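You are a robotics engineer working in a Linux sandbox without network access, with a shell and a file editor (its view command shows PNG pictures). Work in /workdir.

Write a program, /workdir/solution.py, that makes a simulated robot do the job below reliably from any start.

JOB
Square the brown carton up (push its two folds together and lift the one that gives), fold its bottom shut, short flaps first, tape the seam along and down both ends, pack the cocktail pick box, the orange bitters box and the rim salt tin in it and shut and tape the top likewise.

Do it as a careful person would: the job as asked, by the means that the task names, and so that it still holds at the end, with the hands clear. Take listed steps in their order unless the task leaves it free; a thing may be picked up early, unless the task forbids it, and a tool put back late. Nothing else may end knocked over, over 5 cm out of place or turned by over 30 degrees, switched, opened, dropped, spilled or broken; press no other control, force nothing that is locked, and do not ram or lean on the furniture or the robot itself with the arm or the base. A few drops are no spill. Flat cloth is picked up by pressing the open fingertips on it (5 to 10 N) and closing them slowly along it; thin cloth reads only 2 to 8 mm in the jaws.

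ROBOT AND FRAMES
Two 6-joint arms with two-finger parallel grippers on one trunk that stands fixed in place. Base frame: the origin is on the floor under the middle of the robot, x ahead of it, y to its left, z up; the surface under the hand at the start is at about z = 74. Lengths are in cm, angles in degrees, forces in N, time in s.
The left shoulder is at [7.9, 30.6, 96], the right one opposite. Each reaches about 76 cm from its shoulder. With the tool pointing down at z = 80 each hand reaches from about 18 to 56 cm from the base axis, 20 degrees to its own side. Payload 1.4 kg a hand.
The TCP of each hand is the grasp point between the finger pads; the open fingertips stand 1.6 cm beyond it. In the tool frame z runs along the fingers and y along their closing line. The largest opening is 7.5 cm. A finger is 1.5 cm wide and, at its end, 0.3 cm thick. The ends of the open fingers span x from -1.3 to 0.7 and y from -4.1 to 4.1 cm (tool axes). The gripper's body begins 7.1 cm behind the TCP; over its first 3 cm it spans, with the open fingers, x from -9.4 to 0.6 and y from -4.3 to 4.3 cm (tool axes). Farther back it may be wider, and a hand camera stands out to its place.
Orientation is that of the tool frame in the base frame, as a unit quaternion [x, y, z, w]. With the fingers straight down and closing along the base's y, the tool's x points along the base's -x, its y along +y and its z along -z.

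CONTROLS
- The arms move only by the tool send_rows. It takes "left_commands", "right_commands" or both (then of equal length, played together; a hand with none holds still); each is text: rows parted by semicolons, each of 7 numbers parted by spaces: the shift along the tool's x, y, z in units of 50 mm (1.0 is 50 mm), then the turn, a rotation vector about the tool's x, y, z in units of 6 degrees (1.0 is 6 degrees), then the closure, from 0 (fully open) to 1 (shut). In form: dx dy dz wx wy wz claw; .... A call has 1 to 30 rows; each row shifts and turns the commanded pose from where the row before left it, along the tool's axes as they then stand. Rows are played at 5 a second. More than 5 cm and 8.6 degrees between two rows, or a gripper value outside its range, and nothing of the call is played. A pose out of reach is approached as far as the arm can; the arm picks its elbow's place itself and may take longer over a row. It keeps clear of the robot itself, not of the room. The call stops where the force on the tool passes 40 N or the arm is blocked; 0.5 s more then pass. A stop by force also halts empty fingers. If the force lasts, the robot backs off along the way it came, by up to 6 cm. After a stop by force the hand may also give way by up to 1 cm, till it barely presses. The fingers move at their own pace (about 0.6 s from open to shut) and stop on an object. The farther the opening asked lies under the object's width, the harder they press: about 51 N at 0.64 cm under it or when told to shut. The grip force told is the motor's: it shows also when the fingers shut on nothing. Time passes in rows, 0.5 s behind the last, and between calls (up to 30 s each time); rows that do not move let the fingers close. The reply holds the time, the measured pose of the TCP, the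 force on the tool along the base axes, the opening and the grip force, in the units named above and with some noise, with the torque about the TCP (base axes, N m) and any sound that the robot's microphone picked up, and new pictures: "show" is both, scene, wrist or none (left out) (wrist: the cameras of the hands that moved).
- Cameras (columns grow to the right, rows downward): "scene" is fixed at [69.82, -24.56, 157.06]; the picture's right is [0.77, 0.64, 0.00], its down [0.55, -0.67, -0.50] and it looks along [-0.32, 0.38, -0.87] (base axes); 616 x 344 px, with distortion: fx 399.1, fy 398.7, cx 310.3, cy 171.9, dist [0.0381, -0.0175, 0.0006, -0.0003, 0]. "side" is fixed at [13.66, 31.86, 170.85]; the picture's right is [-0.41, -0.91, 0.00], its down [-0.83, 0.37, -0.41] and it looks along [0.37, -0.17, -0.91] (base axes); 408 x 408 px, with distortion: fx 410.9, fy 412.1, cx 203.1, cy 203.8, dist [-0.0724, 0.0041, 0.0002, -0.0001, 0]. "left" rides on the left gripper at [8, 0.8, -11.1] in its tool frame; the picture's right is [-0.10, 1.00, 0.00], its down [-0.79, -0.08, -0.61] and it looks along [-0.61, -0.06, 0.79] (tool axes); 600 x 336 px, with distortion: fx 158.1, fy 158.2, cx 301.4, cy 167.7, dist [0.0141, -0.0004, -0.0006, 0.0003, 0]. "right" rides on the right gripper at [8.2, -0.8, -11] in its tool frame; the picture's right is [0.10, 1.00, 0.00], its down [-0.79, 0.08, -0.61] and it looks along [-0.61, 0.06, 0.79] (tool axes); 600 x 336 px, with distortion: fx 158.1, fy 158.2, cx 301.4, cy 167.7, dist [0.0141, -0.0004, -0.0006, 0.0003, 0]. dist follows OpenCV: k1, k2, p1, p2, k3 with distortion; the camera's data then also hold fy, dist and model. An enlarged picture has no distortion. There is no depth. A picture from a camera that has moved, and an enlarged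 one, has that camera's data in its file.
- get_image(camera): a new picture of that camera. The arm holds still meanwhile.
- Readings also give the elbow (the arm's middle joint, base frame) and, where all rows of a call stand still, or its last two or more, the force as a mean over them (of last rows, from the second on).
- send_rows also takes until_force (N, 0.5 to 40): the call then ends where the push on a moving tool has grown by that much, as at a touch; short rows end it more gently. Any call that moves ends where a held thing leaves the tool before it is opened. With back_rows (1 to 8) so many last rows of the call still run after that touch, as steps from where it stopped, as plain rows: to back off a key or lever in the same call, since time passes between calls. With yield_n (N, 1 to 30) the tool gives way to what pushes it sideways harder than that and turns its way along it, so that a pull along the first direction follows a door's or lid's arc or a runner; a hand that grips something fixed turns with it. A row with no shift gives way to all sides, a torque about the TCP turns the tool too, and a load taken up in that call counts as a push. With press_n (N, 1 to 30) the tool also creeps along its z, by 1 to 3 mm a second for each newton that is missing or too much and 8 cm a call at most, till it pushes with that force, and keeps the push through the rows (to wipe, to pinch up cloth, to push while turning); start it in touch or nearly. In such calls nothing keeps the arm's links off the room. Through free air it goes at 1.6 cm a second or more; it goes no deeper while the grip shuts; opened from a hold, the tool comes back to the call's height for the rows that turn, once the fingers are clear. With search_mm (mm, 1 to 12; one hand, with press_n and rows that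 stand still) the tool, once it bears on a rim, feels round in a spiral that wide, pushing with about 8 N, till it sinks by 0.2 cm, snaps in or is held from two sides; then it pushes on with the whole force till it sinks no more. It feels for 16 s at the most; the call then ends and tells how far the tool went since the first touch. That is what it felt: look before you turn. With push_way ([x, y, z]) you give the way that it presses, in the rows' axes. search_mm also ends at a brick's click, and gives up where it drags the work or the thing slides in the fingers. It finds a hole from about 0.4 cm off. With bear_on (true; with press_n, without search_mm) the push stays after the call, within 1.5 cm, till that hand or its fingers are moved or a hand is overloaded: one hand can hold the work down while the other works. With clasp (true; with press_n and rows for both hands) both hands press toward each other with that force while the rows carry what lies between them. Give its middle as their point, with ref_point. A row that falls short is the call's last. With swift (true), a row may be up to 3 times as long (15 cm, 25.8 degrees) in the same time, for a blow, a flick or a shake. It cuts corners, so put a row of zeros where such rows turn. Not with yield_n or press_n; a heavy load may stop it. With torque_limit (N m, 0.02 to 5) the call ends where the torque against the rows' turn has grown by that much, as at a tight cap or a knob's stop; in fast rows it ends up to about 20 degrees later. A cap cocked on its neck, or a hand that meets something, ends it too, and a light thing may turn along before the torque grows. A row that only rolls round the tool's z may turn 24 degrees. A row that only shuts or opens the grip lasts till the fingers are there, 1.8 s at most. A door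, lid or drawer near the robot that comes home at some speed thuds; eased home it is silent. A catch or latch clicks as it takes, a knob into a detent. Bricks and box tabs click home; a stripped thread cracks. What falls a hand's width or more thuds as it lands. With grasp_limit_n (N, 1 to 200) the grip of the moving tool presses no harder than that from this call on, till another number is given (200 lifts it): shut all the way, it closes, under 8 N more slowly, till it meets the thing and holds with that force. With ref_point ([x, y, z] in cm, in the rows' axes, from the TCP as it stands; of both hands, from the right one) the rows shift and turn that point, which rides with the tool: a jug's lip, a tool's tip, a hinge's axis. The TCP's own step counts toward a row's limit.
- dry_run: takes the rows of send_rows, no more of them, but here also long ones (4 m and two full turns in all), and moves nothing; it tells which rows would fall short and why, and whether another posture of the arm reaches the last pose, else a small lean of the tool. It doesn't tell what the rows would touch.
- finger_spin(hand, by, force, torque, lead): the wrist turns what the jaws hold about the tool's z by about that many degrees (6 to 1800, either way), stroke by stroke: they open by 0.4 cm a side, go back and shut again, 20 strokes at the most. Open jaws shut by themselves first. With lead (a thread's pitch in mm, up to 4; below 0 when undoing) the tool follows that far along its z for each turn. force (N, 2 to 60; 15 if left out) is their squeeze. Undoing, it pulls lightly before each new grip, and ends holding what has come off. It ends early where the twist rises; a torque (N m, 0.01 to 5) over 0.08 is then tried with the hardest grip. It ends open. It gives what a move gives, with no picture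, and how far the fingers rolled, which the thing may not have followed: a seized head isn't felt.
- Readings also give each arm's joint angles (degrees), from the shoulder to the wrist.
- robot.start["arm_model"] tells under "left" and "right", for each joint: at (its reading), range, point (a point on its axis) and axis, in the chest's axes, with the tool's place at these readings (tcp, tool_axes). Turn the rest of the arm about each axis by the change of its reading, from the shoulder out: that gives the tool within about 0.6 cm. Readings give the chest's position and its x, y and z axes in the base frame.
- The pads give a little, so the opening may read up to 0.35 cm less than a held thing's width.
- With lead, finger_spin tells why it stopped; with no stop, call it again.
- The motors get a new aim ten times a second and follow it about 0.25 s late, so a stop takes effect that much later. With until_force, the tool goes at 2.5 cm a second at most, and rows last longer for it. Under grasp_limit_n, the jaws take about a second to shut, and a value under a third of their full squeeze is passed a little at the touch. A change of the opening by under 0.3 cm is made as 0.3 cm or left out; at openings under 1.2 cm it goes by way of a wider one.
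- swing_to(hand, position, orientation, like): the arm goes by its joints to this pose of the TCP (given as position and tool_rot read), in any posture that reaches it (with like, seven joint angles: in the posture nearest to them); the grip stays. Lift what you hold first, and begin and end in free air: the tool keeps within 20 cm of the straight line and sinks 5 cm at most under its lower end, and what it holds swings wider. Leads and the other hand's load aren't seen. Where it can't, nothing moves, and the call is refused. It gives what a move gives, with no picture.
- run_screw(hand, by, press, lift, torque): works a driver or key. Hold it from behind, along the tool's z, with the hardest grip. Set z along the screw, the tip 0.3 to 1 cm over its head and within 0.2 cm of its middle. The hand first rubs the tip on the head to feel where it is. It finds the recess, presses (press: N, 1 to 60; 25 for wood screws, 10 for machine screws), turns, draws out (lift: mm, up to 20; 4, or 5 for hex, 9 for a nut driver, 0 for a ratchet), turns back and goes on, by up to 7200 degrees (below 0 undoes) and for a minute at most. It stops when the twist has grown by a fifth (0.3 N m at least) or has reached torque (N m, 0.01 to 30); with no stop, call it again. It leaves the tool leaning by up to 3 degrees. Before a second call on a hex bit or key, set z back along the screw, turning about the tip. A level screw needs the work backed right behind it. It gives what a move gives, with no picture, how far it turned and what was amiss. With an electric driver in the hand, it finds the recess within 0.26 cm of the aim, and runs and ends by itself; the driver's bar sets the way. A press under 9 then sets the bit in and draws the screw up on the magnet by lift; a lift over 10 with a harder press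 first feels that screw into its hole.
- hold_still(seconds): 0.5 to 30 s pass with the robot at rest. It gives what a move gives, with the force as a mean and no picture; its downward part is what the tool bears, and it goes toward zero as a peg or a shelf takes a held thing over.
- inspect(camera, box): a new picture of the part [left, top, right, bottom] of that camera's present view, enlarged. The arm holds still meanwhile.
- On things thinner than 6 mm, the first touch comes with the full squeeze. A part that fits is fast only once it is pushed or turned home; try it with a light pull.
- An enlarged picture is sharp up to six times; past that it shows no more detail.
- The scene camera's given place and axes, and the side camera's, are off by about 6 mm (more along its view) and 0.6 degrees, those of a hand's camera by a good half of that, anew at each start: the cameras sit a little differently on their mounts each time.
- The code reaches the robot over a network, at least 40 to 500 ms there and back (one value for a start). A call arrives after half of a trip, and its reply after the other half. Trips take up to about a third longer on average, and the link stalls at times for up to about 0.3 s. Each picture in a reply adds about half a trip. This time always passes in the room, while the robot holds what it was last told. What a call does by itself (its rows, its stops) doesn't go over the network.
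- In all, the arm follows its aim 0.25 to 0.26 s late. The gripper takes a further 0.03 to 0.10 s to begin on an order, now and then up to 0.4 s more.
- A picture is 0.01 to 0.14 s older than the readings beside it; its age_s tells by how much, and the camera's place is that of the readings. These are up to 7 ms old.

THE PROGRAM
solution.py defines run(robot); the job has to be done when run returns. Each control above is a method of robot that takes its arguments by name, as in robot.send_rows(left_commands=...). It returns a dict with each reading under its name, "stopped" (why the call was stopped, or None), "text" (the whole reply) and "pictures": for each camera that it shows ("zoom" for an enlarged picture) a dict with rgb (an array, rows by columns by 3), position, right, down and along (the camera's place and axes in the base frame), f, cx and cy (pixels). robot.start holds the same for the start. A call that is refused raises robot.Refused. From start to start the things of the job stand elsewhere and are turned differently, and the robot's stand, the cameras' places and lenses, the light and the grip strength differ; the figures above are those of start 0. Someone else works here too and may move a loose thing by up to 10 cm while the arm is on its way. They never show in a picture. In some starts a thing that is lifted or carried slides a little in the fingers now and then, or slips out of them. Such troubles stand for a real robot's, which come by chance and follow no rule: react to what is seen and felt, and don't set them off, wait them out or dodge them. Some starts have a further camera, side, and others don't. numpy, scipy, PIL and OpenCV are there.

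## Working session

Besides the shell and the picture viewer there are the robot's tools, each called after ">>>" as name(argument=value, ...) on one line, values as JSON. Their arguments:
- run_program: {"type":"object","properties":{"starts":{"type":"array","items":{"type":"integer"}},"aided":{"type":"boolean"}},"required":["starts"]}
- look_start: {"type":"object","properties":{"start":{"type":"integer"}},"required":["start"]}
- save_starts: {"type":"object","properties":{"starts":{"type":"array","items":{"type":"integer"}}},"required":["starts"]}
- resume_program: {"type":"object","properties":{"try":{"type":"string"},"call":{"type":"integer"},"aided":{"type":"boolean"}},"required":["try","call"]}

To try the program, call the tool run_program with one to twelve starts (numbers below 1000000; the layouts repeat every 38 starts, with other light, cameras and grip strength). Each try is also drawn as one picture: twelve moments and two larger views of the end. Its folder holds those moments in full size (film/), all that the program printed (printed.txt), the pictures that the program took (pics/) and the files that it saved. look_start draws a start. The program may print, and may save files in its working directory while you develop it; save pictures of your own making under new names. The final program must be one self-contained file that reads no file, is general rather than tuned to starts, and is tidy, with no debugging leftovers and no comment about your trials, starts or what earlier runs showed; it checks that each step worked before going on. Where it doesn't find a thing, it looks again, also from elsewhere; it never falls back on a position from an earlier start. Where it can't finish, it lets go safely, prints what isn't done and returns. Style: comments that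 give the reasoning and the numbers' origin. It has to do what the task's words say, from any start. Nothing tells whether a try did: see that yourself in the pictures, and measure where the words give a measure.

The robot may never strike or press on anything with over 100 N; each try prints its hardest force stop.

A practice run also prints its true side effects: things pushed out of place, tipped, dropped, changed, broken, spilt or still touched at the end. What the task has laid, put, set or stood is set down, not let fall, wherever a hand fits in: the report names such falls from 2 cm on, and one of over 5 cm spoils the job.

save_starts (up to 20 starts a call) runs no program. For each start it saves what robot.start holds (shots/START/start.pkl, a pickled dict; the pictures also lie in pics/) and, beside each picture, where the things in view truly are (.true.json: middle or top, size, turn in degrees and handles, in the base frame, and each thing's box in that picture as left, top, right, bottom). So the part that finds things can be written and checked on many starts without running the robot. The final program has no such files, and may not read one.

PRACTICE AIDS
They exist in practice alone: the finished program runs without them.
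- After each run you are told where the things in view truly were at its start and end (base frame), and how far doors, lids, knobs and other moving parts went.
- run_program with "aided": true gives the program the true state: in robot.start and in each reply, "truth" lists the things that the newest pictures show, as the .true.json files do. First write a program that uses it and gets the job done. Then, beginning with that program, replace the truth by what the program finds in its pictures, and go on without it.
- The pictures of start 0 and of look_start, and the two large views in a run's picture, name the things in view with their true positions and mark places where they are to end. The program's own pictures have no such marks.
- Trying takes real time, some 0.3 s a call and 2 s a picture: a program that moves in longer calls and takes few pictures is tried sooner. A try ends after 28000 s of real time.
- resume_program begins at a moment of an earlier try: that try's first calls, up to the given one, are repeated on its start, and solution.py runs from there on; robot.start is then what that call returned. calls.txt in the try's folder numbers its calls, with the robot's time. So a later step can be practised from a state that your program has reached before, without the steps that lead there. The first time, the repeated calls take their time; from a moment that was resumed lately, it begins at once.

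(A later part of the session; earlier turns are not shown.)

```bash
cd /workdir; cat src/f_rig.py src/i_carton.py; cd dev; cat hook.py; cat C
```

```text
# ---------------------------------------------------------------- the robot

class Blocked(Trouble):
    """A move was cut short."""


class Rig:
    """The robot, commanded by true postures and by the forces that its hands are to exert."""

    def __init__(self, robot):
        self.robot, self.reply, self.heard = robot, robot.start, ""
        self.arms = {hand: Arm(hand, FAULTS) for hand in HANDS}
        self.seats = {camera: np.zeros(6) for camera in ("scene", "side") if camera in robot.start["pictures"]}
        self.width = {hand: WIDE for hand in HANDS}
        self.command, self.aim, self.borne = {}, {}, {hand: [] for hand in HANDS}
        self.take_up()

    def read(self, hand):
        """The motors' angles."""
        turn = Rotation.from_quat(self.reply[hand + "_tool_rot"]).as_matrix()
        return Arm(hand).joints(pose(self.reply[hand + "_position"], turn))

    def posture(self, hand):
        return self.read(hand) + self.arms[hand].misreading(self.read(hand))

    def tool(self, hand):
        return self.arms[hand].tool(self.posture(hand))

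    def opening(self, hand):
        return self.reply[hand + "_width"]

    def take_up(self, hands=HANDS):
        """After a stop, the robot's commanded pose is where the hand is."""
        for hand in hands:
            self.command[hand], self.aim[hand] = self.read(hand), self.posture(hand)

    def recalibrate(self, faults, seats):
        self.arms, self.seats = {hand: Arm(hand, faults[hand]) for hand in HANDS}, seats
        self.aim = {hand: self.posture(hand) for hand in HANDS}

    def view(self, camera, reply=None):
        picture = (reply or self.robot.get_image(camera=camera))["pictures"][camera]
        stance = {hand: (self.read(hand), self.opening(hand)) for hand in HANDS}
        return View(camera, picture, stance).settle(self.arms, self.seats)

    def move(self, paths, speed=8., loads=None, widths=None, rest=1, **options):
        """Take the hands through their postures in step, at up to speed cm/s, then rest for some rows.

        loads gives a hand's (point on the tool, force) pairs, and widths its opening; forces and
        openings may differ from posture to posture. The soft joints are led by what they will give.
        """
        commands, openings, effort = {}, {}, 0
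        for hand, q in paths.items():
            arm, q = self.arms[hand], np.array(q)
            torques = arm.torques(q, [(6, *load) for load in (loads or {}).get(hand, []) + self.borne[hand]])
            motors = q - arm.misreading(q) + torques * (SOFTNESS + arm.flex)
            commands[hand] = np.vstack([self.command[hand], np.clip(motors, LOW + 1, HIGH - 1)])
            openings[hand] = np.append(self.width[hand], np.zeros(len(q)) + (widths or {}).get(hand, self.width[hand]))
            # A degree at the shoulder moves the hand by about 0.6 cm, one at the wrist by about 0.3 cm.
            swing = np.abs(np.diff(commands[hand], axis=0))
            travel = norm(np.diff(place(arm.tool(commands[hand])), axis=0))
            effort = np.maximum(effort, np.maximum(travel, norm(swing * (.6, .6, .45, .35, .35, .3))))
            self.aim[hand], self.width[hand] = q[-1], openings[hand][-1]
        counts = np.ceil(effort * 5 / speed + 1e-6).astype(int)
        times = np.concatenate([[0]] + [k + np.arange(1, n + 1) / n for k, n in enumerate(counts)] + [[len(counts)] * rest])
        rows = {}
        for hand, motors in commands.items():
            table = np.column_stack([np.interp(times, np.arange(len(motors)), c) for c in (*motors.T, openings[hand])])
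            tools = Arm(hand).tool(table[:, :6])
            steps = inv(tools[:-1]) @ tools[1:]
            rows[hand] = np.column_stack([place(steps) / 5, rotvec(steps) / 6, np.clip(1 - table[1:, 6] / WIDE, 0, 1)])
            self.command[hand] = motors[-1]
        self.play(rows, options)

    def play(self, rows, options):
        rows = halved(rows)
        for done in range(0, max(map(len, rows.values())), 30):
            text = {hand + "_commands": ";".join(" ".join(f"{v:.6f}" for v in row) for row in table[done:done + 30])
                    for hand, table in rows.items()}
            self.reply = self.robot.send_rows(**text, **options)
            self.heard += str(self.reply.get("heard", ""))
            reasons = [value for key, value in self.reply.items() if value and (key == "stopped" or "out of reach" in key)]
            if reasons:
                self.take_up(rows)
                raise Blocked(str(reasons[0]))


def halved(rows):
    """The rows, with each that is longer than the robot allows (5 cm, 8.6 degrees) cut in two."""
    long = np.any([(norm(table[:, :3]) > .98) | (norm(table[:, 3:6]) > 1.4) for table in rows.values()], 0)
    if not long.any():
        return rows
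    result = {}
    for hand, table in rows.items():
        table = np.repeat(np.where(long[:, None], table * ([.5] * 6 + [1]), table), 1 + long, 0)
        second = np.cumsum(1 + long)[long] - 1
        table[second, :3] = Rotation.from_rotvec(-6 * table[second, 3:6], degrees=True).apply(table[second, :3])
        result[hand] = table
    return halved(result)


# ---------------------------------------------------------------- keeping track of the carton

def set_carton(bench, frame=None, **folds):
    """Note where the carton is and how it is folded (the arguments of carton_model)."""
    bench.folds.update(folds)
    bench.models[CARTON] = carton_model(**bench.folds)
    if frame is not None:
        bench.poses[CARTON] = frame


def turn_frame(bench, turn):
    """Count the carton's walls from its other side, if the turn is 180 degrees."""
    set_carton(bench, bench.poses[CARTON] @ rz(turn), upper=np.roll(bench.folds["upper"], turn // 90))


def pictures(bench):
    return [bench.rig.view(camera) for camera in (*bench.rig.seats, *HANDS)]


def look(bench, flaps=(), skew=1., alternatives=()):
    """Find the carton anew, with the angles of these upper flaps; skew is the doubt about its squareness.

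    The alternatives are other ways in which it may stand or be folded. A flap seen against the
    carton has no outline, so an alternative has to match clearly better than what is expected.
    """
    views, others, results = pictures(bench), bench.solids(CARTON), []
    spread = [2, 2, 8, skew] + [10 if i in flaps else .01 for i in range(4)]

    def try_out(frame, opening, upper, lower, doubt=.05):
        x, share, count = fit(lambda x: moved(slid(frame, x), carton_model(opening + x[3], upper + x[4:], lower)),
                              spread, views, others)
        results.append((share * (count > 40) - doubt, slid(frame, x), dict(opening=opening + x[3], upper=upper + x[4:], lower=lower)))

    states = [{"frame": bench.poses[CARTON], **bench.folds, **change} for change in (dict(doubt=0), *alternatives)]
    for state in states:
        try_out(**state)
    for state in states:
        if max(map(first, results)) < .55:
            level = pose(r=state["frame"][:3, :3])
            model = moved(level, carton_model(state["opening"], state["upper"], state["lower"]))
            for guess in guesses(model, views, place(state["frame"]), 22, range(-88, 89, 8), others):
                try_out(**state | dict(frame=guess @ level))
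    if flaps:  # every fold gets its turn in the place that was found
        found = max(results, key=first)[1]
        for state in states:
            try_out(**state | dict(frame=found))
    share, frame, folds = max(results, key=first)
    note('look', vec(*map(first, results)) * 10, (place(frame) - place(bench.poses[CARTON]))[:2], folds['opening'], folds['upper'][list(flaps)], cerr(frame, folds['opening']))
    if share < .35:
        raise Trouble("the carton does not look as it should")
    set_carton(bench, frame, **folds)
    return views


def lowest(frames, points):
    return at(frames, points)[..., 2].min(-1)


def resting(bench, frame):
    return shift(0, 0, TABLE - lowest(frame, edge_points(bench.models[CARTON]))) @ frame


def spots(bench, frame, turns):
    """Places where the carton, level as in this frame and turned by the turns, stands free; the nearest first."""
    x, y, turn = choices(range(20, 63, 3), range(-45, 46, 3), turns)
    frames = shift(x, y, frame[2, 3]) @ rz(turn) @ pose(r=frame[:3, :3])
    frames = frames[np.argsort(norm(place(frames) - place(frame)) + np.abs(wrap(turn)) / 8)]
    frames = frames[steady(bench, frames)]
    return frames[carton_room(bench, frames) > 2]


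def steady(bench, frames):
    return gaps(at(frames, edge_points(bench.models[CARTON][:4])[::4]), bench.off_table).min(-1) > 0


def carton_room(bench, frames):
    return gaps(at(frames, edge_points(bench.models[CARTON])[::5]), bench.solids(CARTON) + bench.walls + TRUNK).min(-1)


def best_of(candidates, judges, good=.85):
    """The candidate whose worst merit is highest, and that merit. The longer the search, the less counts as good."""
    best, judges = (None, ENOUGH), list(judges)
    for tried, candidate in enumerate(candidates):
        worst = 1
        for judge in judges:
            worst = min(worst, judge(candidate))
            if worst <= best[1]:
                judges.insert(0, judges.pop(judges.index(judge)))  # it is likely to turn down the next one too
                break
        else:
            best = candidate, worst
        if best[1] >= max(good - tried / 4000, ENOUGH + .1):
            break
    return best


def best_plan(bench, stroke, frames, hands=HANDS, **options):
    """The merit of the best plan for either hand, and that plan, in a tuple."""
    plans = [plan for hand in hands for plan in bench.plans(hand, stroke, frames, **options)[:1]]
    best = max(plans, key=lambda plan: plan.merit + plan.liking, default=None)
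    return (best.merit, (best,)) if best else (-1, ())


def both_plans(bench, strokes, frames, most=60):
    """The merit of the best plans for the left and the right hand's stroke, and those plans."""
    right = bench.plans(RIGHT, strokes[1], frames, most=most)
    return best_pair(right and bench.plans(LEFT, strokes[0], frames, most=most), right)


def begin(bench, planner, what, **doubts):
    """Bring the hands to the carton, and see that it has stayed put meanwhile. Returns their plans."""
    for _ in range(4):
        frame = bench.poses[CARTON]
        merit, plans = planner(frame)
        if not plans:
            raise Trouble(f"the hands cannot get at the carton to {what}")
        note(what, merit, [plan.hand for plan in plans])
        bench.ready(*plans)
        look(bench, **doubts)
        change = bench.poses[CARTON] @ inv(frame)
        if max(norm(place(change @ t) - place(t)) for _, t in moved(frame, bench.models[CARTON])) < 1.2:
            for plan in plans:
                plan.frames = change @ plan.frames
            return plans
    raise Trouble("the carton does not stay put")


# ---------------------------------------------------------------- carrying the carton

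CARRYING = np.array([0, 1] + 10 * [2] + [1, 0])  # step by step: clear of the carton, at it, holding it


def tips_at(x, y, z, turn):
    """The tool, turned so, with the fingertips at that point."""
    return shift(x, y, z) @ turn @ pose(-TIP)


def braced(bench):
    """Until flaps are folded in, a few newtons on its walls shear the carton flat."""
    return max(*bench.folds["upper"], *bench.folds["lower"]) > 60


def pinch(bench, wall):
    """Both open fingertips press a wall; about a single one the carton would swivel."""
    around, tilt, flip = choices(range(0, 360, 15), (30, 42, 54, 66, 78, 90), (0, 180))
    turn, frame = rx(around) @ ry(-tilt) @ rz(flip) @ DOWN, wall_frame(wall, bench.folds["opening"])
    return Stroke(table_of([frame @ tips_at(-gap, 0, .5 * len(bench.packed), turn) for gap in (2.5, .2, .2)])[:, CARRYING],
                  len(CARRYING) * [bench.models[CARTON]], 6., np.outer((10 + 2 * len(bench.packed)) * (CARRYING == 2), frame[:3, 0]))


def by_the_flap(bench, flap):
    """The jaws come down on a short flap. If the carton lies, they push the long flap over it a little aside."""
    upper, opening = bench.folds["upper"], bench.folds["opening"]
    frame = flap_frame(flap, upper[flap], opening)
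    up = (bench.poses[CARTON] @ frame)[2, :3].round()
    y, slant, flip = choices(np.unique(5.3 * up[1] + vec(-4, 0, 4) * up[2]), range(-64, 65, 8), (90, 270))
    tools = tips_at(0, y, FLAP - 2.2, rx(slant - 90 * up[1]) @ rz(flip) @ DOWN)
    scene = carton_model(opening, upper + vec(35, 0, 35, 0) * abs(up[1]))
    del scene[4 + flap]
    return Stroke(table_of([frame @ pose(height * up) @ tools for height in (4.5, 0, 0)])[:, CARRYING],
                  len(CARRYING) * [scene], 3.5 * (CARRYING < 2), touching=0, liking=-np.abs(y) / 50 - np.abs(slant) / 400)


def carrier(bench):
    """The planner for taking the carton from one frame to another.

    Once braced, it is carried between both hands. Before that, one hand leads it by a flap, from
    which it sags onto the table.
    """
    points = edge_points(bench.models[CARTON])
    pinches = [pinch(bench, wall) for wall in range(4) if braced(bench)]
    grips = [by_the_flap(bench, flap) for flap in (1, 3) if not pinches]

    def plan(start, goal):
        way = np.concatenate([[start], between(start, goal, 7)])
        for height in (1, 7) if pinches else [.5]:
            lifted = shift(0, 0, TABLE + height - lowest(way, points)) @ way
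            if carton_room(bench, lifted).min() > min(1, carton_room(bench, start) - .1):
                frames = np.concatenate([3 * [start], lifted, 3 * [shift(0, 0, -.15) @ goal]])
                return max([both_plans(bench, (pinches[wall], pinches[wall - 2]), frames) for wall in range(len(pinches))]
                           + [best_plan(bench, grip, frames) for grip in grips], key=liked)
        return -1, ()
    return plan


def carry(bench, planner):
    plans = begin(bench, planner, "carry it")
    with bench.attempt():
        bench.play(plans, STEPS[:2], speed=4)
        bench.play(plans, STEPS[2:3], speed=3, rest=6, grasp_limit_n=20)
        note(ctruth())
        bench.play(plans, STEPS[3:-3], speed=8)
        note(ctruth())
        bench.play(plans, STEPS[-3:-2], speed=4)
        bench.play(plans, STEPS[-2:-1], speed=4, rest=4)
        bench.play(plans, STEPS[-1:])
    start, goal = bench.poses[CARTON], resting(bench, plans[0].frames[-1])
    set_carton(bench, goal)
    look(bench, skew=5, alternatives=[dict(frame=start)])


def next_stop(bench, carrying, goal):
    """Where the wrists cannot turn the carton as far as the goal in one go, it is set down on the way."""
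    frame = bench.poses[CARTON]
    legs = [lambda stop: carrying(frame, stop)[0], lambda stop: carrying(stop, goal)[0]]
    if legs[0](goal) > .3:
        return goal
    stops = spots(bench, between(frame, goal, 2)[0], range(-40, 41, 5))[:1500]
    stop, _ = best_of(stops, legs, .6)
    return best_of(stops, legs[:1], FAIR)[0] if stop is None else stop


def position(bench, planning):
    """Unless a step can be done where the carton is, carry it to where it can. planning(bench) is its planner."""
    for _ in range(5):
        frame, planner, carrying = bench.poses[CARTON], planning(bench), carrier(bench)
        if (merit := planner(frame)[0]) > FAIR:
            break
        goal, better = best_of(spots(bench, frame, range(-90, 91, 10)),
                               [lambda goal: planner(goal)[0], lambda goal: carrying(goal, goal)[0] + .2], .7)
        note('position', merit, better, goal is not None and (place(goal)[:2], round(heading(goal, 1) - 90), round(heading(frame, 1) - 90)))
        if goal is None or better < merit + .1:
            break
        if (stop := next_stop(bench, carrying, goal)) is None:
            break
        carry(bench, lambda start: carrying(start, stop))
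    return planning(bench)


def tipping(bench):
    """The planner for a quarter turn about the carton's length that raises the end which is to be shut.

    A wrist that leads it by a flap can follow only if the carton is swung round meanwhile.
    """
    carrying, swings = carrier(bench), vec(0) if braced(bench) else vec(-100, -80, -60, -40, 40, 60, 80, 100)

    def plan(frame):
        results, tipped = [(-1, ())], frame @ ry(vec(90, -90))
        goals = pose(place(frame)) @ rz(swings[:, None]) @ pose(r=tipped[tipped[:, 2, 2] > frame[2, 2] + .5, :3, :3])
        for goal in resting(bench, goals.reshape(-1, 4, 4)):
            if steady(bench, goal):
                merit, plans = carrying(frame, goal)
                if plans and goal[2, 2] < .5:  # it is best if the next quarter turn can follow at once
                    merit = min(merit, max(plan(goal)[0], ENOUGH + .05))
                results.append((merit, plans))
        return max(results, key=liked)
    return plan


def stand_up(bench):
    for _ in range(8):
        if bench.poses[CARTON][2, 2] > .5:
            return
        carry(bench, position(bench, tipping))
    raise Trouble("the carton does not stand up")


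# ================= dev hook
import pickle, base64, traceback, time as _time, sys as _sys, io as _io
np.set_printoptions(precision=1, suppress=True, linewidth=220)
_LOG = []
class Spy:
    def __init__(s, robot, n=0):
        s.r, s.n, s.start, s.Refused, s.truth, s.now, s.calls = robot, n, robot.start, robot.Refused, {}, {}, []
        s.take(robot.start)
    def take(s, r):
        s.now = {t['name']: t for t in r.get('truth', [])}; s.truth.update(s.now)
    def __getattr__(s, k):
        f = getattr(s.r, k)
        def g(**kw):
            s.n += 1
            r = f(**kw); s.take(r)
            s.calls.append((s.n, k, {a: b for a, b in r.items() if a not in ('pictures', 'text')}))
            if r.get('heard'): note('   heard', r['heard'])
            return r
        return g
def note(*a):
    _LOG.append('%d ' % SPY.n + ' '.join('%.2f' % x if isinstance(x, float) else str(x) for x in a))
def ctruth():
    T = SPY.now
    a = lambda k: '%d' % round(T['brown carton ' + k]['now']) if 'brown carton ' + k in T else '-'
    c = T.get('brown carton', {})
    return ' '.join(str(x) for x in ['|C', *c.get('centre', []), 'y', c.get('yaw'), 't', c.get('tilt'), 'W', a('left wall'), 'b', *[a(k + ' bottom flap') for k in ('left', 'right', 'front', 'back')], 't', *[a(k + ' top flap') for k in ('left', 'right', 'front', 'back')]])
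class _P(pickle.Pickler):
    def persistent_id(s, o):
        if isinstance(o, Spy): return 'SPY'
        if isinstance(o, type) and globals().get(o.__name__) is o and o.__module__ == __name__: return o.__name__
class _U(pickle.Unpickler):
    def persistent_load(s, k): return globals()[k]
def dumps(o):
    b = _io.BytesIO(); _P(b).dump(o); return b.getvalue()
def loads(b): return _U(_io.BytesIO(b)).load()
def checkpoint(bench, name):
    note('== checkpoint', name); open(f'cp_{name}_{SPY.n}.pkl', 'wb').write(dumps(bench))
def zoom(bench, cam, P, half):
    v = bench.rig.view(cam); u, w = v.project(np.array(P, float)); r = half * v.focus[0] / norm(P - place(v.eye)); H, W = v.rgb.shape[:2]
    SPY.inspect(camera=cam, box=[int(max(u - r, 0)), int(max(w - r, 0)), int(min(u + r, W)), int(min(w + r, H))])
VIEWS = []
_view = Rig.view
def view_(s, *a, **k):
    v = _view(s, *a, **k); v.raw = np.uint8(v.rgb.clip(0, 255)); v.call = SPY.n; v.truth = dict(SPY.now); w = View.__new__(View); w.__dict__.update(v.__dict__, rgb=None, chroma=None); VIEWS.append(w); return v
Rig.view = view_
def run(robot):
    global SPY
    SPY = Spy(robot, CALL)
    try:
        if STATE:
            bench = loads(base64.b64decode(STATE))
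            for o, k, v in ((bench, 'held', {}), (bench, 'packed', {}), (bench, 'homes', {}), (bench.rig, 'borne', {h: [] for h in HANDS})): o.__dict__.setdefault(k, v)
        else:
            bench = Bench(Rig(SPY))
        main(bench)
    except Exception:
        note('FAIL', ' < '.join('%s:%d' % (f.name, f.lineno) for f in traceback.extract_tb(_sys.exc_info()[2])[:0:-1]), repr(_sys.exc_info()[1]))
    finally:
        for v in VIEWS: v.rgb = cv2.imencode('.png', v.raw)[1]; v.chroma = v.raw = None
        open('views.pkl', 'wb').write(dumps(VIEWS)); open('end.pkl', 'wb').write(dumps(bench))
        open('log.txt', 'w').write('\n'.join(_LOG) + '\n'); pickle.dump((SPY.calls, SPY.truth), open('calls.pkl', 'wb'))
def cerr(frame, opening):
    T = SPY.now; W = np.array([place(frame @ wall_frame(i, opening)) for i in range(4)]); out = []
    for k in ('brown carton', 'brown carton back wall', 'brown carton left wall', 'brown carton right wall'):
        if k in T: d = W - T[k]['centre']; out.append(d[norm(d).argmin()])
    return 'err %s %.1f ' % (np.mean(out, 0), norm(np.array(out)).max()) + ctruth() if out else ''
def trace(bench, plans, a, b, every=1, frame=None, speed=5):
    for i in range(a, b, every):
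        j = min(i + every, b); bench.play(plans, STEPS[i:j], speed)
        R = (bench.poses[CARTON] if frame is None else frame)[:3, :3]
        note(j - 1, *[(at(bench.rig.tool(p.hand), p.stroke.touch) - at(p.frames[j - 1] @ p.tools[j - 1], p.stroke.touch)) @ R for p in plans], ctruth())
def terr(name, t):
    T = SPY.now.get('red tape gun' if name == TAPE_GUN else name) or SPY.now.get(name)
    return 'err %s %.1f' % (place(t) - T['centre'], wrap(2 * (heading(t) - T.get('yaw', 0))) / 2) if T else ''
_position = position
def position(bench, planning):
    open(f'cp_at{SPY.n}_{SPY.n}.pkl', 'wb').write(dumps(bench)); return _position(bench, planning)
def fine(bench, plans, a, n, frame=None):
    """from step a-1 to a in n parts"""
    K = bench.poses[CARTON]
    for s in np.linspace(0, 1, n + 1)[1:]:
        mix = lambda t: t[a - 1] * (1 - s) + t[a] * s
        bench.rig.move({p.hand: [mix(bench.postures(p))] for p in plans}, 5, {p.hand: [(p.stroke.touch, p.frames[a][:3, :3] @ mix(p.stroke.forces))] for p in plans}, {p.hand: mix(p.stroke.widths) for p in plans})
        note(*[at(inv(K) @ bench.rig.tool(p.hand), p.stroke.touch) for p in plans], ctruth())
def where():
    return ' < '.join('%s:%d' % (f.name, f.lineno) for f in traceback.extract_tb(_sys.exc_info()[2])[:0:-1])
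def job(bench, a=0, b=99):
    rig = bench.rig; t0 = _time.time()
    if FROM:
        rig.reply = SPY.start; a = bench.__dict__.get('stage', a)
    for i, (what, step) in list(enumerate(JOB))[a:b]:
        bench.stage = i; open(f'cp_s{i}_{SPY.n}.pkl', 'wb').write(dumps(bench)); note(f'== s{i}', what, '%.0fs' % (_time.time() - t0), 'cpu %.0f' % _time.process_time())
        if mishap := persist(bench, step):
            note('GAVE UP', what, mishap); break
    else: note('DONE %.0fs' % (_time.time() - t0))
    bench.draw_back()
    for c in bench.rig.seats: zoom(bench, c, place(bench.poses[CARTON]), 17)
#!/usr/bin/env python3
"""C run from to: hands' tips and carton truth per call"""
import sys;sys.path.insert(0,'/workdir/dev')
from lib import *
calls,_=pickle.load(open(sorted(glob.glob('/workdir/runs/'+sys.argv[1]+'*/calls.pkl'))[-1],'rb'));b=load(sys.argv[1]+'*/end.pkl')
np.set_printoptions(precision=1)
for n,k,r in calls:
    if 'left_position' not in r or not int(sys.argv[2])<=n<=int(sys.argv[3]): continue
    b.rig.reply=r;T={t['name']:t for t in r.get('truth',[])};c=T.get('brown carton',{})
    a = lambda k: '%d' % round(T['brown carton ' + k]['now']) if 'brown carton ' + k in T else '-'
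    print(n,*[x for h in HANDS for x in (at(b.rig.tool(h),TIP),r[h+'_width'],np.int32(r[h+'_ft_force']))],'C',*c.get('centre',[]),c.get('yaw'),c.get('tilt'),a('left wall'),*[a(k+e+' flap') for e in(' bottom',' top') for k in ('left', 'right', 'front', 'back')],r.get('stopped') or '')
```

```bash
cd /workdir/dev; ./C 066_start2 65 76; ./W 066_start5 65 460 | cut -c1-200 | head -100
```

```text
65 [ 30.6  26.5 103.2] 7.49 [0 0 1] [ 29.4 -33.4 103.1] 7.49 [1 0 0] C None None 2 0 - 0 0 0 - 0 0 
66 [ 30.5  26.5 103.3] 0.0 [ 0 -1 -1] [ 29.5 -33.3 103.1] 2.46 [1 0 0] C None None 2 0 - 0 0 0 - 0 0 
67 [34.3 16.1 77. ] 0.0 [0 0 1] [ 29.5 -33.3 103.1] 2.46 [ 0 -1  0] C None None 2 0 - 0 0 0 - 0 0 
68 [34.3 16.1 77. ] 0.0 [0 0 0] [ 44.6 -21.   77. ] 2.46 [1 0 0] C None None 2 0 - 0 0 0 - 0 0 
73 [34.1 15.9 74.1] 0.0 [1 3 2] [ 44.6 -20.9  75.2] 2.46 [-3 -6 11] C 37.1 4.4 74.2 -74.0 0 2 0 0 - 0 0 0 - 0 stopped in row 12 (right hand): the force on the tool passed its limit at 44 N (the readings are from after the stop); the commanded pose is now the measured one
74 [ 23.9  12.4 102.5] 0.0 [0 0 1] [ 44.7 -20.9  75.2] 2.46 [-5 -8 14] C 37.1 4.4 74.2 -74.0 0 2 - 0 0 0 - 0 0 0 
75 [ 23.9  12.4 102.5] 0.0 [1 0 0] [ 24.  -14.2 102.4] 2.46 [0 0 0] C 37.1 4.4 74.2 -74.0 0 2 0 0 0 0 0 0 0 0 
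65 cocktail pick box 0.64
65 rim salt tin 0.49
65 orange bitters box 0.58
65 tape gun 0.63
65 == s1 square the carton up 147s cpu 22
65 slide -1 0.56 [36.3 3.3 81.8] [35. 6. 81.8]
65 slide it 1.00 ['left']
77 look [9.3 8.8] [ 0.7 -1.1] 2.10 0.4 |C W 2
77 slide 0.38 0.56 [35.7 5. 81.8] [35. 6. 81.8]
77 slide it 1.00 ['left']
88 look [9.4 8.9] [ 0.6 -0.7] 2.05 0.4 |C W 2
88 slide 0.44 0.56 [35.6 5.3 81.8] [35. 6. 81.8]
88 square it up 0.44 
97 BLOCKED stopped in row 14 (right hand): the force on the tool passed its limit at 56 N (the readings are from after t
103 look [9.5 1.4 9. 4. 9.1 1.4 1. ] [-0. 0.] 1.90 0.3 |C W 2
103 slide 0.42 0.60 [35.6 5.3 81.8] [35. 6. 81.8]
103 slide it 1.00 ['left']
115 look [9.4 8.9] [ 0.6 -0.7] 2.07 0.3 |C W 2
115 slide 0.41 0.60 [35.6 5.3 81.8] [35. 6. 81.8]
115 slide it 1.00 ['left']
126 look [9.1 8.6] [ 0.6 -0.6] 2.09 0.4 |C W 2
126 square it up 0.48 
135 BLOCKED stopped in row 12 (right hand): the force on the tool passed its limit at 50 N (the readings are from after 
141 look [9.6 1.6 9.1 3.9 9.1 1.6 1.3] [ 0. -0.] 1.94 0.4 |C W 2
141 square it up 0.48 
148 BLOCKED stopped in row 13 (right hand): the force on the tool passed its limit at 54 N (the readings are from after 
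154 look [8.9 1.3 8.4 3.4 8.4 1.2 0.9] [ 0. -0.] 1.98 0.4 |C W 2
154 square it up 0.48 
161 BLOCKED stopped in row 13 (right hand): the force on the tool passed its limit at 64 N (the readings are from after 
167 look [9.5 1.6 9. 3.7 9. 1.7 1.2] [-0. 0.] 1.88 0.4 |C W 2
167 square it up 0.48 
174 BLOCKED stopped in row 13 (right hand): the force on the tool passed its limit at 58 N (the readings are from after 
180 look [9.4 1.5 8.9 3.7 8.9 1.5 1.1] [ 0. -0.] 1.93 0.4 |C W 2
180 square it up 0.48 
187 BLOCKED stopped in row 13 (right hand): the force on the tool passed its limit at 48 N (the readings are from after 
193 look [9. 1.4 8.5 3.7 8.5 1.4 1.1] [ 0. -0.] 1.97 0.3 |C W 2
193 MISHAP Trouble('the carton does not stay square') square_up:1638
199 square it up 0.48 
206 BLOCKED stopped in row 14 (right hand): the force on the tool passed its limit at 59 N (the readings are from after 
212 look [9.2 1.4 8.7 3.4 8.7 1.4 1. ] [ 0. -0.] 1.97 0.3 |C W 2
212 square it up 0.48 
219 BLOCKED stopped in row 13 (right hand): the force on the tool passed its limit at 59 N (the readings are from after 
225 look [9.2 1.4 8.7 3.5 8.8 1.5 1.1] [0. 0.] 1.83 0.3 |C W 2
225 square it up 0.48 
232 BLOCKED stopped in row 12 (right hand): the force on the tool passed its limit at 48 N (the readings are from after 
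238 look [8.9 1.4 8.3 3.6 8.3 1.4 1. ] [ 0. -0.] 1.91 0.3 |C W 2
238 square it up 0.48 
245 BLOCKED stopped in row 13 (right hand): the force on the tool passed its limit at 50 N (the readings are from after 
251 look [9.7 1.7 9.1 3.8 9.2 1.7 1.4] [0. 0.] 1.85 0.3 |C W 2
251 square it up 0.48 
258 BLOCKED stopped in row 13 (right hand): the force on the tool passed its limit at 59 N (the readings are from after 
264 look [9. 1.6 8.5 3.7 8.6 1.7 1.1] [ 0. -0.] 1.82 0.4 |C W 2
264 square it up 0.48 
271 BLOCKED stopped in row 13 (right hand): the force on the tool passed its limit at 47 N (the readings are from after 
277 look [9.5 1.5 9. 3.8 9. 1.6 1.2] [ 0. -0.] 1.88 0.3 |C W 2
277 MISHAP Trouble('the carton does not stay square') square_up:1638
283 square it up 0.48 
290 BLOCKED stopped in row 14 (right hand): the force on the tool passed its limit at 48 N (the readings are from after 
296 look [9. 1.4 8.5 3.4 8.5 1.5 1.1] [ 0. -0.] 1.94 0.3 |C W 2
296 square it up 0.48 
303 BLOCKED stopped in row 13 (right hand): the force on the tool passed its limit at 62 N (the readings are from after 
309 look [9.6 1.6 9.1 3.8 9.1 1.5 1.2] [0. 0.] 1.95 0.3 |C W 2
309 square it up 0.48 
316 BLOCKED stopped in row 13 (right hand): the force on the tool passed its limit at 53 N (the readings are from after 
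322 look [8.9 1.3 8.4 3.5 8.4 1.2 0.8] [ 0. -0.] 2.04 0.3 |C W 2
322 square it up 0.48 
329 BLOCKED stopped in row 13 (right hand): the force on the tool passed its limit at 53 N (the readings are from after 
335 look [9.1 1.5 8.6 3.8 8.6 1.5 1.2] [ 0. -0.] 1.88 0.3 |C W 2
335 square it up 0.48 
342 BLOCKED stopped in row 13 (right hand): the force on the tool passed its limit at 55 N (the readings are from after 
348 look [9.5 1.6 9. 3.9 9. 1.6 1.1] [ 0. -0.] 1.89 0.3 |C W 2
348 square it up 0.48 
355 BLOCKED stopped in row 13 (right hand): the force on the tool passed its limit at 55 N (the readings are from after 
361 look [9.2 1.3 8.7 3.6 8.7 1.4 1.1] [0. 0.2] 1.93 0.3 |C W 2
361 MISHAP Trouble('the carton does not stay square') square_up:1638
367 square it up 0.51 
374 felt left -0.10 3.89 [-0.6, 5.1, 11.1]
374 felt right -0.10 19.57 [4.5, -4.3, 17.6]
378 |C 34.8 11.0 81.7 y -82.0 t 46 W 135
383 look [1.2 8.7 0.9 2.1 3.1 8.7 8.7] [-1.2 7.2] 83.64 0.4 |C 34.5 13.9 74.2 y -83.0 t 0 W 83
383 square it up 1.04 
394 |C 35.8 3.2 78.0 y -82.0 t 22 W 134
399 look [8.5 8. 1.4 1.1 8.3 8.1 1.1] [ 1. -8.8] 91.63 0.4 |C 35.6 4.2 74.2 y -82.0 t 0 W 91
399 == s2 stand it bottom up 716s cpu 80
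399 carry it 1.00 ['right']
407 |C 35.3 4.5 74.4 y -79.0 t 3 W 91
409 |C 31.8 13.6 86.8 y -149.0 t 87 W 80
416 look [ 6.2 -0.5] [-0.1 -0.7] 83.05 0.8 |C 31.7 10.3 86.8 y -143.0 t 90 W 84
416 == s3 fold its bottom shut 763s cpu 81
416 fold it 0.69 
423 look [1.7 6.8 2.2 1.4 2.6] [ 0.2 -5.1] 83.61 0.5 |C 36.1 6.3 86.6 y -176.0 t 90 W 84
423 MISHAP Trouble('the hands cannot get at the carton to fold it') begin:1367 < fold_down:1763 < <genexpr>:1780 < fold_
429 fold it 0.57 
439 BLOCKED stopped in row 11 (right hand): the force on the tool passed its limit at 45 N (the readings are from after 
445 look [1.9 2.3 1.5 6.1 1.8 0. 1.5 6. 6.4 6.4] [-5. -2.5] 69.74 [1.4] 0.4 |C 31.9 4.2 86.6 y -170.0 t 90 W 70
445 fold it 0.69 
453 BLOCKED stopped in row 25 (right hand): the force on the tool passed its limit at 42 N (the readings are from after 
460 look [3.6 3.3 3.4 1. 2.1 6.5 1. 5.9 6.7 6.3] [ 1.8 -0.7] 97.29 [1.8] 0.4 |C 30.7 2.8 86.6 y -173.0 t 90 W 97
460 fold it 0.69 
```

```bash
cd /workdir/dev; ./C 066_start5 399 470 | cut -c1-210; ./W 066_start5 460 700 | cut -c1-170; cat ../src/k_fold.py
```

```text
400 [32.5 27.6 77.8] 0.0 [ 0  0 -1] [26.7 -7.6 91.7] 0.0 [1 2 1] C 35.6 4.2 74.2 -82.0 0 91 0 0 1 0 0 0 0 0 
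401 [32.5 27.6 77.8] 0.0 [0 0 0] [26.7 -7.6 91.6] 3.5 [1 1 0] C 35.6 4.2 74.2 -82.0 0 91 0 0 1 0 0 0 0 0 
406 [32.5 27.6 77.8] 0.0 [0 0 0] [26.6 -7.6 87.5] 3.5 [-3 -1  8] C 35.6 4.2 74.4 -82.0 2 91 0 0 2 24 0 0 - 0 
407 [32.5 27.6 77.8] 0.0 [0 0 0] [26.6 -7.6 87.4] 0.28 [0 0 6] C 35.3 4.5 74.4 -79.0 3 91 0 2 3 25 0 0 0 0 
408 [32.5 27.6 77.8] 0.0 [0 0 0] [26.3 -4.3 98.8] 0.28 [-1  0  0] C 30.4 13.1 86.3 -139.0 77 76 - -3 1 9 0 0 2 0 
409 [32.5 27.6 77.8] 0.0 [0 0 0] [26.8 -4.3 97.4] 0.28 [1 0 0] C 31.8 13.6 86.8 -149.0 87 80 - -2 1 10 0 0 2 0 
410 [32.5 27.6 77.8] 0.0 [ 0  0 -1] [26.8 -4.2 97.1] 0.28 [0 0 2] C 31.9 13.7 86.7 -150.0 88 81 - -2 1 10 0 0 2 0 
411 [32.5 27.6 77.8] 0.0 [ 0  0 -1] [26.8 -4.2 96.9] 3.48 [-1  0  0] C 32.5 14.1 86.8 -150.0 89 84 - -2 1 10 0 0 2 0 
412 [32.5 27.6 77.8] 0.0 [ 0  0 -1] [28.5 -8.4 96.7] 3.48 [-2  1  0] C 31.7 10.3 86.8 -143.0 90 84 - -4 1 9 0 0 1 0 
417 [46.1 11.7 89.6] 0.0 [-2 -1  0] [28.5 -8.4 96.7] 3.48 [-2  1  0] C 31.7 10.3 86.8 -143.0 90 84 0 -4 1 9 0 0 1 0 
418 [46.1 11.7 89.6] 0.0 [-1  0  0] [19.  -3.2 98.1] 3.48 [ 0 -1 -1] C 36.1 6.3 86.6 -176.0 90 84 0 0 1 11 0 0 1 1 
419 [46.1 11.7 89.6] 0.0 [-1  0  0] [18.9 -3.2 98.1] 6.58 [-1 -1 -1] C 36.1 6.3 86.6 -176.0 90 84 0 0 1 11 0 0 1 1 
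424 [ 22.1  12.  103.2] 0.0 [0 0 0] [18.9 -3.2 98.1] 6.58 [ 0 -1 -1] C 36.1 6.3 86.6 -176.0 90 84 0 0 1 11 0 0 1 1 
425 [ 22.1  12.  103.2] 0.0 [0 0 1] [ 23.8 -13.2 102.9] 6.58 [1 0 0] C 36.1 6.3 86.6 -176.0 90 84 0 0 1 11 - 0 1 1 
430 [ 22.1  12.  103.2] 0.0 [1 0 1] [ 28.5 -20.2 103. ] 6.58 [0 0 1] C 36.1 6.3 86.6 -176.0 90 84 0 0 1 11 - 0 1 1 
431 [22.1 -2.4 89.5] 0.0 [0 0 0] [ 28.5 -20.2 103. ] 6.58 [0 0 1] C 36.1 6.3 86.6 -176.0 90 84 0 0 1 11 0 0 1 1 
432 [22.1 -2.4 89.5] 0.0 [0 0 1] [ 28.5 -20.2 103. ] 6.58 [0 0 0] C 36.1 6.3 86.6 -176.0 90 84 0 0 1 11 0 0 1 1 
433 [22.1 -2.4 89.5] 0.0 [1 0 0] [ 53.1  -4.9 101.6] 6.58 [-2 -1  0] C 36.1 6.3 86.6 -176.0 90 84 0 0 1 11 0 0 1 1 
438 [24.1 -2.2 89.4] 0.0 [-1 -1  0] [47.4 -5.4 97.8] 6.44 [ 2 -1 22] C 36.2 4.1 86.6 -166.0 90 63 6 -3 0 12 0 0 1 0 
439 [24.  -2.2 89.4] 0.0 [ 0  0 -1] [48.9 -5.1 97.9] 6.52 [ 0  0 16] C 36.2 4.4 86.6 -166.0 90 63 0 -3 0 11 0 0 2 -2 stopped in row 11 (right hand): the force on the tool passed its limit at 45 N (the readings 
440 [ 22.3  12.2 103.1] 0.0 [-1  0  0] [48.9 -5.1 97.9] 6.52 [ 2  0 16] C 36.2 4.4 86.6 -166.0 90 63 0 -2 0 11 0 - 2 -2 
441 [ 22.3  12.2 103.1] 0.0 [ 0  0 -1] [ 23.2 -13.3 103.3] 2.28 [0 0 0] C 31.9 4.2 86.6 -170.0 90 70 2 -1 0 11 - 0 2 -1 
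446 [43.5 -1.8 89.5] 0.0 [1 0 0] [ 23.2 -13.3 103.3] 1.98 [0 0 1] C 31.9 4.2 86.6 -170.0 90 70 2 -1 0 11 0 0 2 -1 
447 [43.5 -1.8 89.5] 0.0 [1 0 0] [ 13.4 -11.7  99.1] 1.98 [1 1 0] C 31.9 4.2 86.6 -170.0 90 70 2 -1 0 11 0 0 2 -1 
448 [43.5 -1.8 89.5] 0.0 [1 0 1] [ 13.6 -11.8  99. ] 6.64 [0 0 1] C 31.9 4.2 86.6 -170.0 90 70 2 -1 0 11 0 0 2 -1 
453 [42.2 -2.1 89.3] 0.0 [2 0 0] [ 17.9 -12.4  96.1] 6.62 [-1 -1  0] C 29.4 2.3 86.6 -174.0 90 104 -1 2 0 11 0 0 -1 1 stopped in row 25 (right hand): the force on the tool passed its limit at 42 N (the readings
454 [ 23.1  12.6 103.7] 0.0 [1 0 0] [ 18.1 -12.1  96. ] 6.64 [-1 -1  0] C 30.7 2.8 86.6 -173.0 90 97 -1 2 0 11 0 0 -1 1 
455 [ 23.1  12.6 103.7] 0.0 [1 0 1] [ 23.2 -11.8 102.9] 2.14 [0 0 0] C 30.7 2.8 86.6 -173.0 90 97 -1 2 0 11 0 0 -1 1 
456 [ 19.7   9.9 103.6] 0.0 [0 0 0] [ 23.2 -11.8 102.9] 2.14 [0 0 0] C 30.7 2.8 86.6 -173.0 90 97 -1 2 0 11 0 0 -1 1 
461 [45.9 -3.  92.6] 0.0 [ 0 -1  0] [ 23.2 -11.8 102.9] 2.14 [0 0 0] C 30.7 2.8 86.6 -173.0 90 97 -1 2 0 11 0 0 -1 1 
462 [45.  -3.3 89.2] 0.0 [0 0 0] [ 23.2 -11.8 102.9] 2.14 [0 0 0] C 30.7 2.8 86.6 -173.0 90 97 -1 2 0 11 0 0 -1 1 
463 [45.  -3.3 89.2] 0.0 [1 0 0] [ 16.2 -10.8  97.9] 2.14 [0 0 0] C 30.7 2.8 86.6 -173.0 90 97 -1 2 0 11 0 0 -1 1 
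464 [45.  -3.3 89.2] 0.0 [1 0 0] [ 16.3 -10.8  97.9] 6.6 [ 0 -1 -1] C 30.7 2.8 86.6 -173.0 90 97 -1 2 0 11 0 0 -1 1 
469 [43.8 -3.4 89.3] 0.0 [0 1 0] [ 19.2 -11.9  96.8] 6.6 [-1  0  3] C 31.2 2.1 86.6 -170.0 90 97 -1 2 0 11 0 0 -1 1 stopped in row 22 (right hand): the force on the tool passed its limit at 51 N (the readings a
470 [ 23.3  13.2 103.2] 0.0 [0 0 1] [ 19.7 -11.6  96.7] 6.28 [-1  0  0] C 31.5 2.4 86.6 -170.0 90 96 -1 3 0 11 - 0 -1 1 
460 look [3.6 3.3 3.4 1. 2.1 6.5 1. 5.9 6.7 6.3] [ 1.8 -0.7] 97.29 [1.8] 0.4 |C 30.7 2.8 86.6 y -173.0 t 90 W 97
460 fold it 0.69 
469 BLOCKED stopped in row 22 (right hand): the force on the tool passed its limit at 51 N (the readings are from after 
477 look [6.8 7. 6.1 6.8 7. 7. ] [ 1.2 -0.4] 93.99 [1.7] 0.4 |C 31.9 2.4 86.6 y -169.0 t 90 W 94
477 fold it 0.69 
485 BLOCKED stopped in row 23 (right hand): the force on the tool passed its limit at 48 N (the readings are from after 
491 look [6.9 7.1 6.2 6.9 7.1 6.2] [ 1. -0.2] 94.54 [1.6] 0.4 |C 32.5 2.1 86.6 y -167.0 t 90 W 94
491 fold it 0.69 
499 BLOCKED stopped in row 23 (right hand): the force on the tool passed its limit at 46 N (the readings are from after 
505 look [6.5 6.7 5.9 6.5 6.7 6.7] [ 1.5 -0.6] 92.60 [1.7] 0.4 |C 33.9 1.6 86.6 y -164.0 t 90 W 93
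505 MISHAP Trouble('a flap does not stay folded') fold_shut:1790
511 fold it 0.69 
519 BLOCKED stopped in row 25 (right hand): the force on the tool passed its limit at 45 N (the readings are from after 
525 look [6.9 6.7 6.7 6.9 6.8 6.4] [ 2.5 -0.8] 96.76 [93.6] 0.4 |C 35.4 0.4 86.6 y -160.0 t 90 W 97
525 fold it 0.57 
535 |C 34.7 -4.0 87.4 y -89.0 t 108 W 71
540 look [ 1.6 1. 1. 1.2 1.6 1.6 1.4 0.8 0.5 -0.5 1.6 0.5 0.6 1.3 1.6 1.8 1. 1.3] [ 0.8 -0.8] 100.08 [90.4] 12.4 |C 32.0
540 MISHAP Trouble('the carton does not look as it should') look:1301 < fold_down:1772 < <genexpr>:1780 < fold_pair:1780
546 look [0. 1.4 1.3 0. 1.3] [ -7.3 -14.3] 99.09 9.6 |C 25.6 -11.8 89.5 y -116.0 t 93 W 76
546 MISHAP Trouble('the carton does not look as it should') look:1301
546 GAVE UP fold its bottom shut the carton does not look as it should


# ---------------------------------------------------------------- folding
# These strokes are laid out at a flap's hinge, with x pointing into the carton and z up.

# The shut fingers are a pyramid. These are its edges, from the tip.
RIDGES = np.array([(x, y, -3.9) for x in (0, -4.4) for y in (-1.4, 1.4)])
CREASE = (35, 22, 35, 22)  # N cm that hold a flap shut
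OVERLAP = 2.2  # how far from a flap's edge it is touched
LEVEL, DUCKED = 93, 112  # how far a long flap is folded, and a short one held down meanwhile
LETTING_GO = 3  # the number of steps in which a fold ends


def hinge_frame(flap):
    return wall_frame(flap) @ shift(0, 0, HINGE[flap])


def folded(folds, flap, fold):
    return [fold if i == flap else other for i, other in enumerate(folds)]


def springs_to(depth):
    """Where a flap comes to rest after it has been held at that angle for some seconds."""
    return .6 * depth


def any_way(tilts):
    """Turns of the tool, with its axis so far from straight down."""
    toward, tilt, roll = choices(range(0, 360, 30), tilts, range(0, 360, 30))
    return rz(toward) @ ry(tilt) @ rz(roll) @ DOWN


def leaning(turn):
    """How far the fingers' foremost ridge leans toward +x."""
    ridges = at(turn, RIDGES)
    return angle(ridges[..., 0], ridges[..., 2]).max(-1)


def folding(flap, upper, lower, depth, places=(-3, 0, 3)):
    """The strokes that fold a flap down to depth degrees: one for the flap, one that backs the opposite wall.

    Far past level, the jaws straddle the wall and nip the flap against it.
    """
    start, rest, straddle = min(upper[flap], 0), springs_to(depth), depth > 135
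    folds = [start, start, *np.linspace(start, depth, int((depth - start) / 13) + 2), max(rest, 80), rest, rest]
    if straddle:
        lean, last, pitch, flip, y = choices((-25, 0, 25, 45), (-8, 0, 8), range(-48, 49, 12), (90, 270), (-4.5, -2, 0, 2, 4.5))
        upright = rx(pitch) @ rz(flip) @ DOWN
    else:
        upright = any_way((8, 22, 36, 50, 65))
        way, lean, y = choices(range(len(upright)), (-25, 0, 25), places)
        upright, last = upright[way.astype(int)], 0
    tools, widths, forces = [], [], []
    for step, fold in enumerate(folds):
        pushing, off = 1 < step < len(folds) - LETTING_GO, 2.2 * (step in (0, 1, len(folds) - 1))
        share = np.interp(fold, (20, 80), (0, 1)) if step < len(folds) - LETTING_GO else 1
        turn = ry(share * last + (1 - share) * lean) @ upright
        # A ridge that leans over the flap meets its edge before the tip meets its face.
        slope = 90 - np.clip(leaning(turn), fold, max(fold, 80))
        x, _, z = at(ry(fold), (-.3, 0, FLAP)) + at(ry(max(fold, 30)), -off * EX)
        widths.append(straddle * np.interp(fold, (100, 130, 165), (6.6, 4.4, 1.3)))
        overlap = np.interp(fold, (100, 155), (OVERLAP, 4))
        x, z = x - overlap * cos(slope), z - overlap * sin(slope)
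        inner = np.sign(turn[:, 0, 1]) * widths[-1] / 2
        tools.append(hinge_frame(flap) @ tips_at(x, y, z, turn) @ shift(0, -inner, 0))
        forces.append(pushing * CREASE[flap] * min(.2 + (fold - start) / 70, 1) / (FLAP - overlap) * at(ry(fold), EX))
    scenes = [carton_model(90, folded(upper, flap, fold), lower) for fold in folds]
    push = Stroke(table_of(tools), scenes, widths, forces @ hinge_frame(flap)[:3, :3].T, touching=6,
                  liking=-np.abs(y) / 30 - np.abs(last) / 80 - np.abs(lean) / 400)
    turn, offs = any_way((10, 30, 50, 70)), [2.5] + (len(folds) - 2) * [.6] + [2.5]
    turn = turn[leaning(turn) < 36]
    hook = np.tan(np.radians(np.maximum(leaning(turn), 0)))
    back = Stroke(table_of([hinge_frame(flap - 2) @ tips_at(-off - 2 * hook, 0, -2, turn) for off in offs]), scenes, touching=6, liking=-hook / 3,
                  forces=np.outer(np.maximum(np.array(forces)[:, 0], 0), hinge_frame(flap - 2)[:3, 0]))
    return push, back


def ducking(flap, y, back):
    """Back the wall opposite a long flap with one finger, while the other holds down the short flap at y."""
    pitch, lean, yaw, flip = choices(range(20, 71, 7), (-20, -10, 0, 10), (-20, -10, 0, 10, 20), (90, 270))
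    turn = ry(lean) @ rz(yaw) @ rx(np.sign(y) * pitch) @ rz(flip) @ DOWN
    stages = np.array([0, 1] + (len(back.scenes) - 4) * [2] + [1, 0])  # straight down at last, or the carton is dragged along
    low = HINGE[1] - HINGE[0] + at(ry(DUCKED), (-.3, 0, 10.7 - abs(y)))[2]
    tools = [hinge_frame(flap - 2) @ tips_at(*tip, turn) @ shift(0, -2 * np.sign(turn[:, 0, 1]), 0)
             for tip in ((2, -1.7 * y, 3.5), (2.4, -y, 2), (3.2, -y, low))]
    return Stroke(table_of(tools)[:, stages], back.scenes, 4., back.forces - np.outer(stages == 2, 6 * EZ),
                  touching=7, slack=.3, liking=-np.abs(lean) / 60 - np.abs(yaw) / 100)


def pinning(flap, scenes):
    """Press a long flap shut, and with it the short ones. The carton is then held by its friction on the table."""
    turn = any_way((8, 22, 36, 50))
    turn = turn[leaning(turn) < 36]
    folds = np.array([28, 65] + (len(scenes) - 4) * [90] + [65, 28])
    return Stroke(table_of([hinge_frame(flap) @ tips_at(*at(ry(fold), (-.3, 0, 4)), turn) for fold in folds]), scenes,
                  forces=np.outer(np.interp(folds, (55, 90), (0, 13)), -EZ), touching=4)


def either_way(bench, strokes, frame):
    """The merit of the best plans for two strokes, whichever hand takes which, and those plans."""
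    return max([both_plans(bench, strokes[::way], frame) for way in (1, -1)], key=liked)


def fold_planner(bench, flap, depth):
    """Over the tall goods, short flap 3 cannot be creased far enough to stay down by itself."""
    upper, lower = bench.folds["upper"], bench.folds["lower"]
    if flap % 2 or not bench.packed:
        push, back = folding(flap, upper, lower, depth)
    elif is_down(bench, flap - 2, LEVEL):
        push, back = folding(flap, upper, lower, depth, [0])
        back = pinning(flap - 2, back.scenes)
    else:
        y = 7.2 * (1 - flap)
        push, back = folding(flap, folded(upper, 3, DUCKED), lower, depth, [.9 * y])
        back = ducking(flap, y, back)
    return lambda frame: either_way(bench, (push, back), frame)


def is_down(bench, flap, depth):
    return bench.folds["upper"][flap] > min(springs_to(depth) - 14, 50)  # lower down, its angle hardly shows


def fold_down(bench, flap, depth):
    """Fold a flap, and tell whether it has stayed down."""
    plans = begin(bench, position(bench, lambda bench: fold_planner(bench, flap, depth)), "fold it")
    with bench.attempt():
        bench.play(plans, STEPS[:-LETTING_GO])
        bench.rig.robot.hold_still(seconds=7)  # the crease sets with time
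        note(ctruth())
        bench.play(plans, STEPS[-LETTING_GO:])
    upper = bench.folds["upper"]
    kept = upper if flap % 2 else np.maximum(upper, (0, 88, 0, 88))  # a long flap keeps the short ones down
    set_carton(bench, upper=folded(kept, flap, springs_to(depth)))
    look(bench, [flap], 3, [dict(upper=folded(upper, flap, fold)) for fold in (3, 25)])
    return is_down(bench, flap, depth)


def fold_pair(bench, depths):
    """Fold two opposite flaps to their depths, the handier one first."""
    tight = 2 * (bench.folds["opening"] < 90)  # the long flap toward which short flap 1 is skewed
    flaps = sorted(depths, key=lambda flap: (flap == tight) / 2 - fold_planner(bench, flap, depths[flap])(bench.poses[CARTON])[0])
    return all(fold_down(bench, flap, depths[flap]) for flap in flaps)


def fold_shut(bench):
    """The long flaps jam on short ones that stand up at all, so these are creased as far as the goods allow."""
    for _ in range(5):
        standing = {flap: LEVEL for flap in (0, 2) if not is_down(bench, flap, LEVEL)}
        if len(standing) < 2 or fold_pair(bench, {1: 150, 3: 116} if bench.packed else {1: 156, 3: 156}):
            if fold_pair(bench, standing):
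                return
    raise Trouble("a flap does not stay folded")


def turn_over(bench):
    if bench.folds["lower"] == OPEN:
        set_carton(bench, bench.poses[CARTON] @ ry(180), opening=180 - bench.folds["opening"], upper=OPEN, lower=SHUT)
    stand_up(bench)
```

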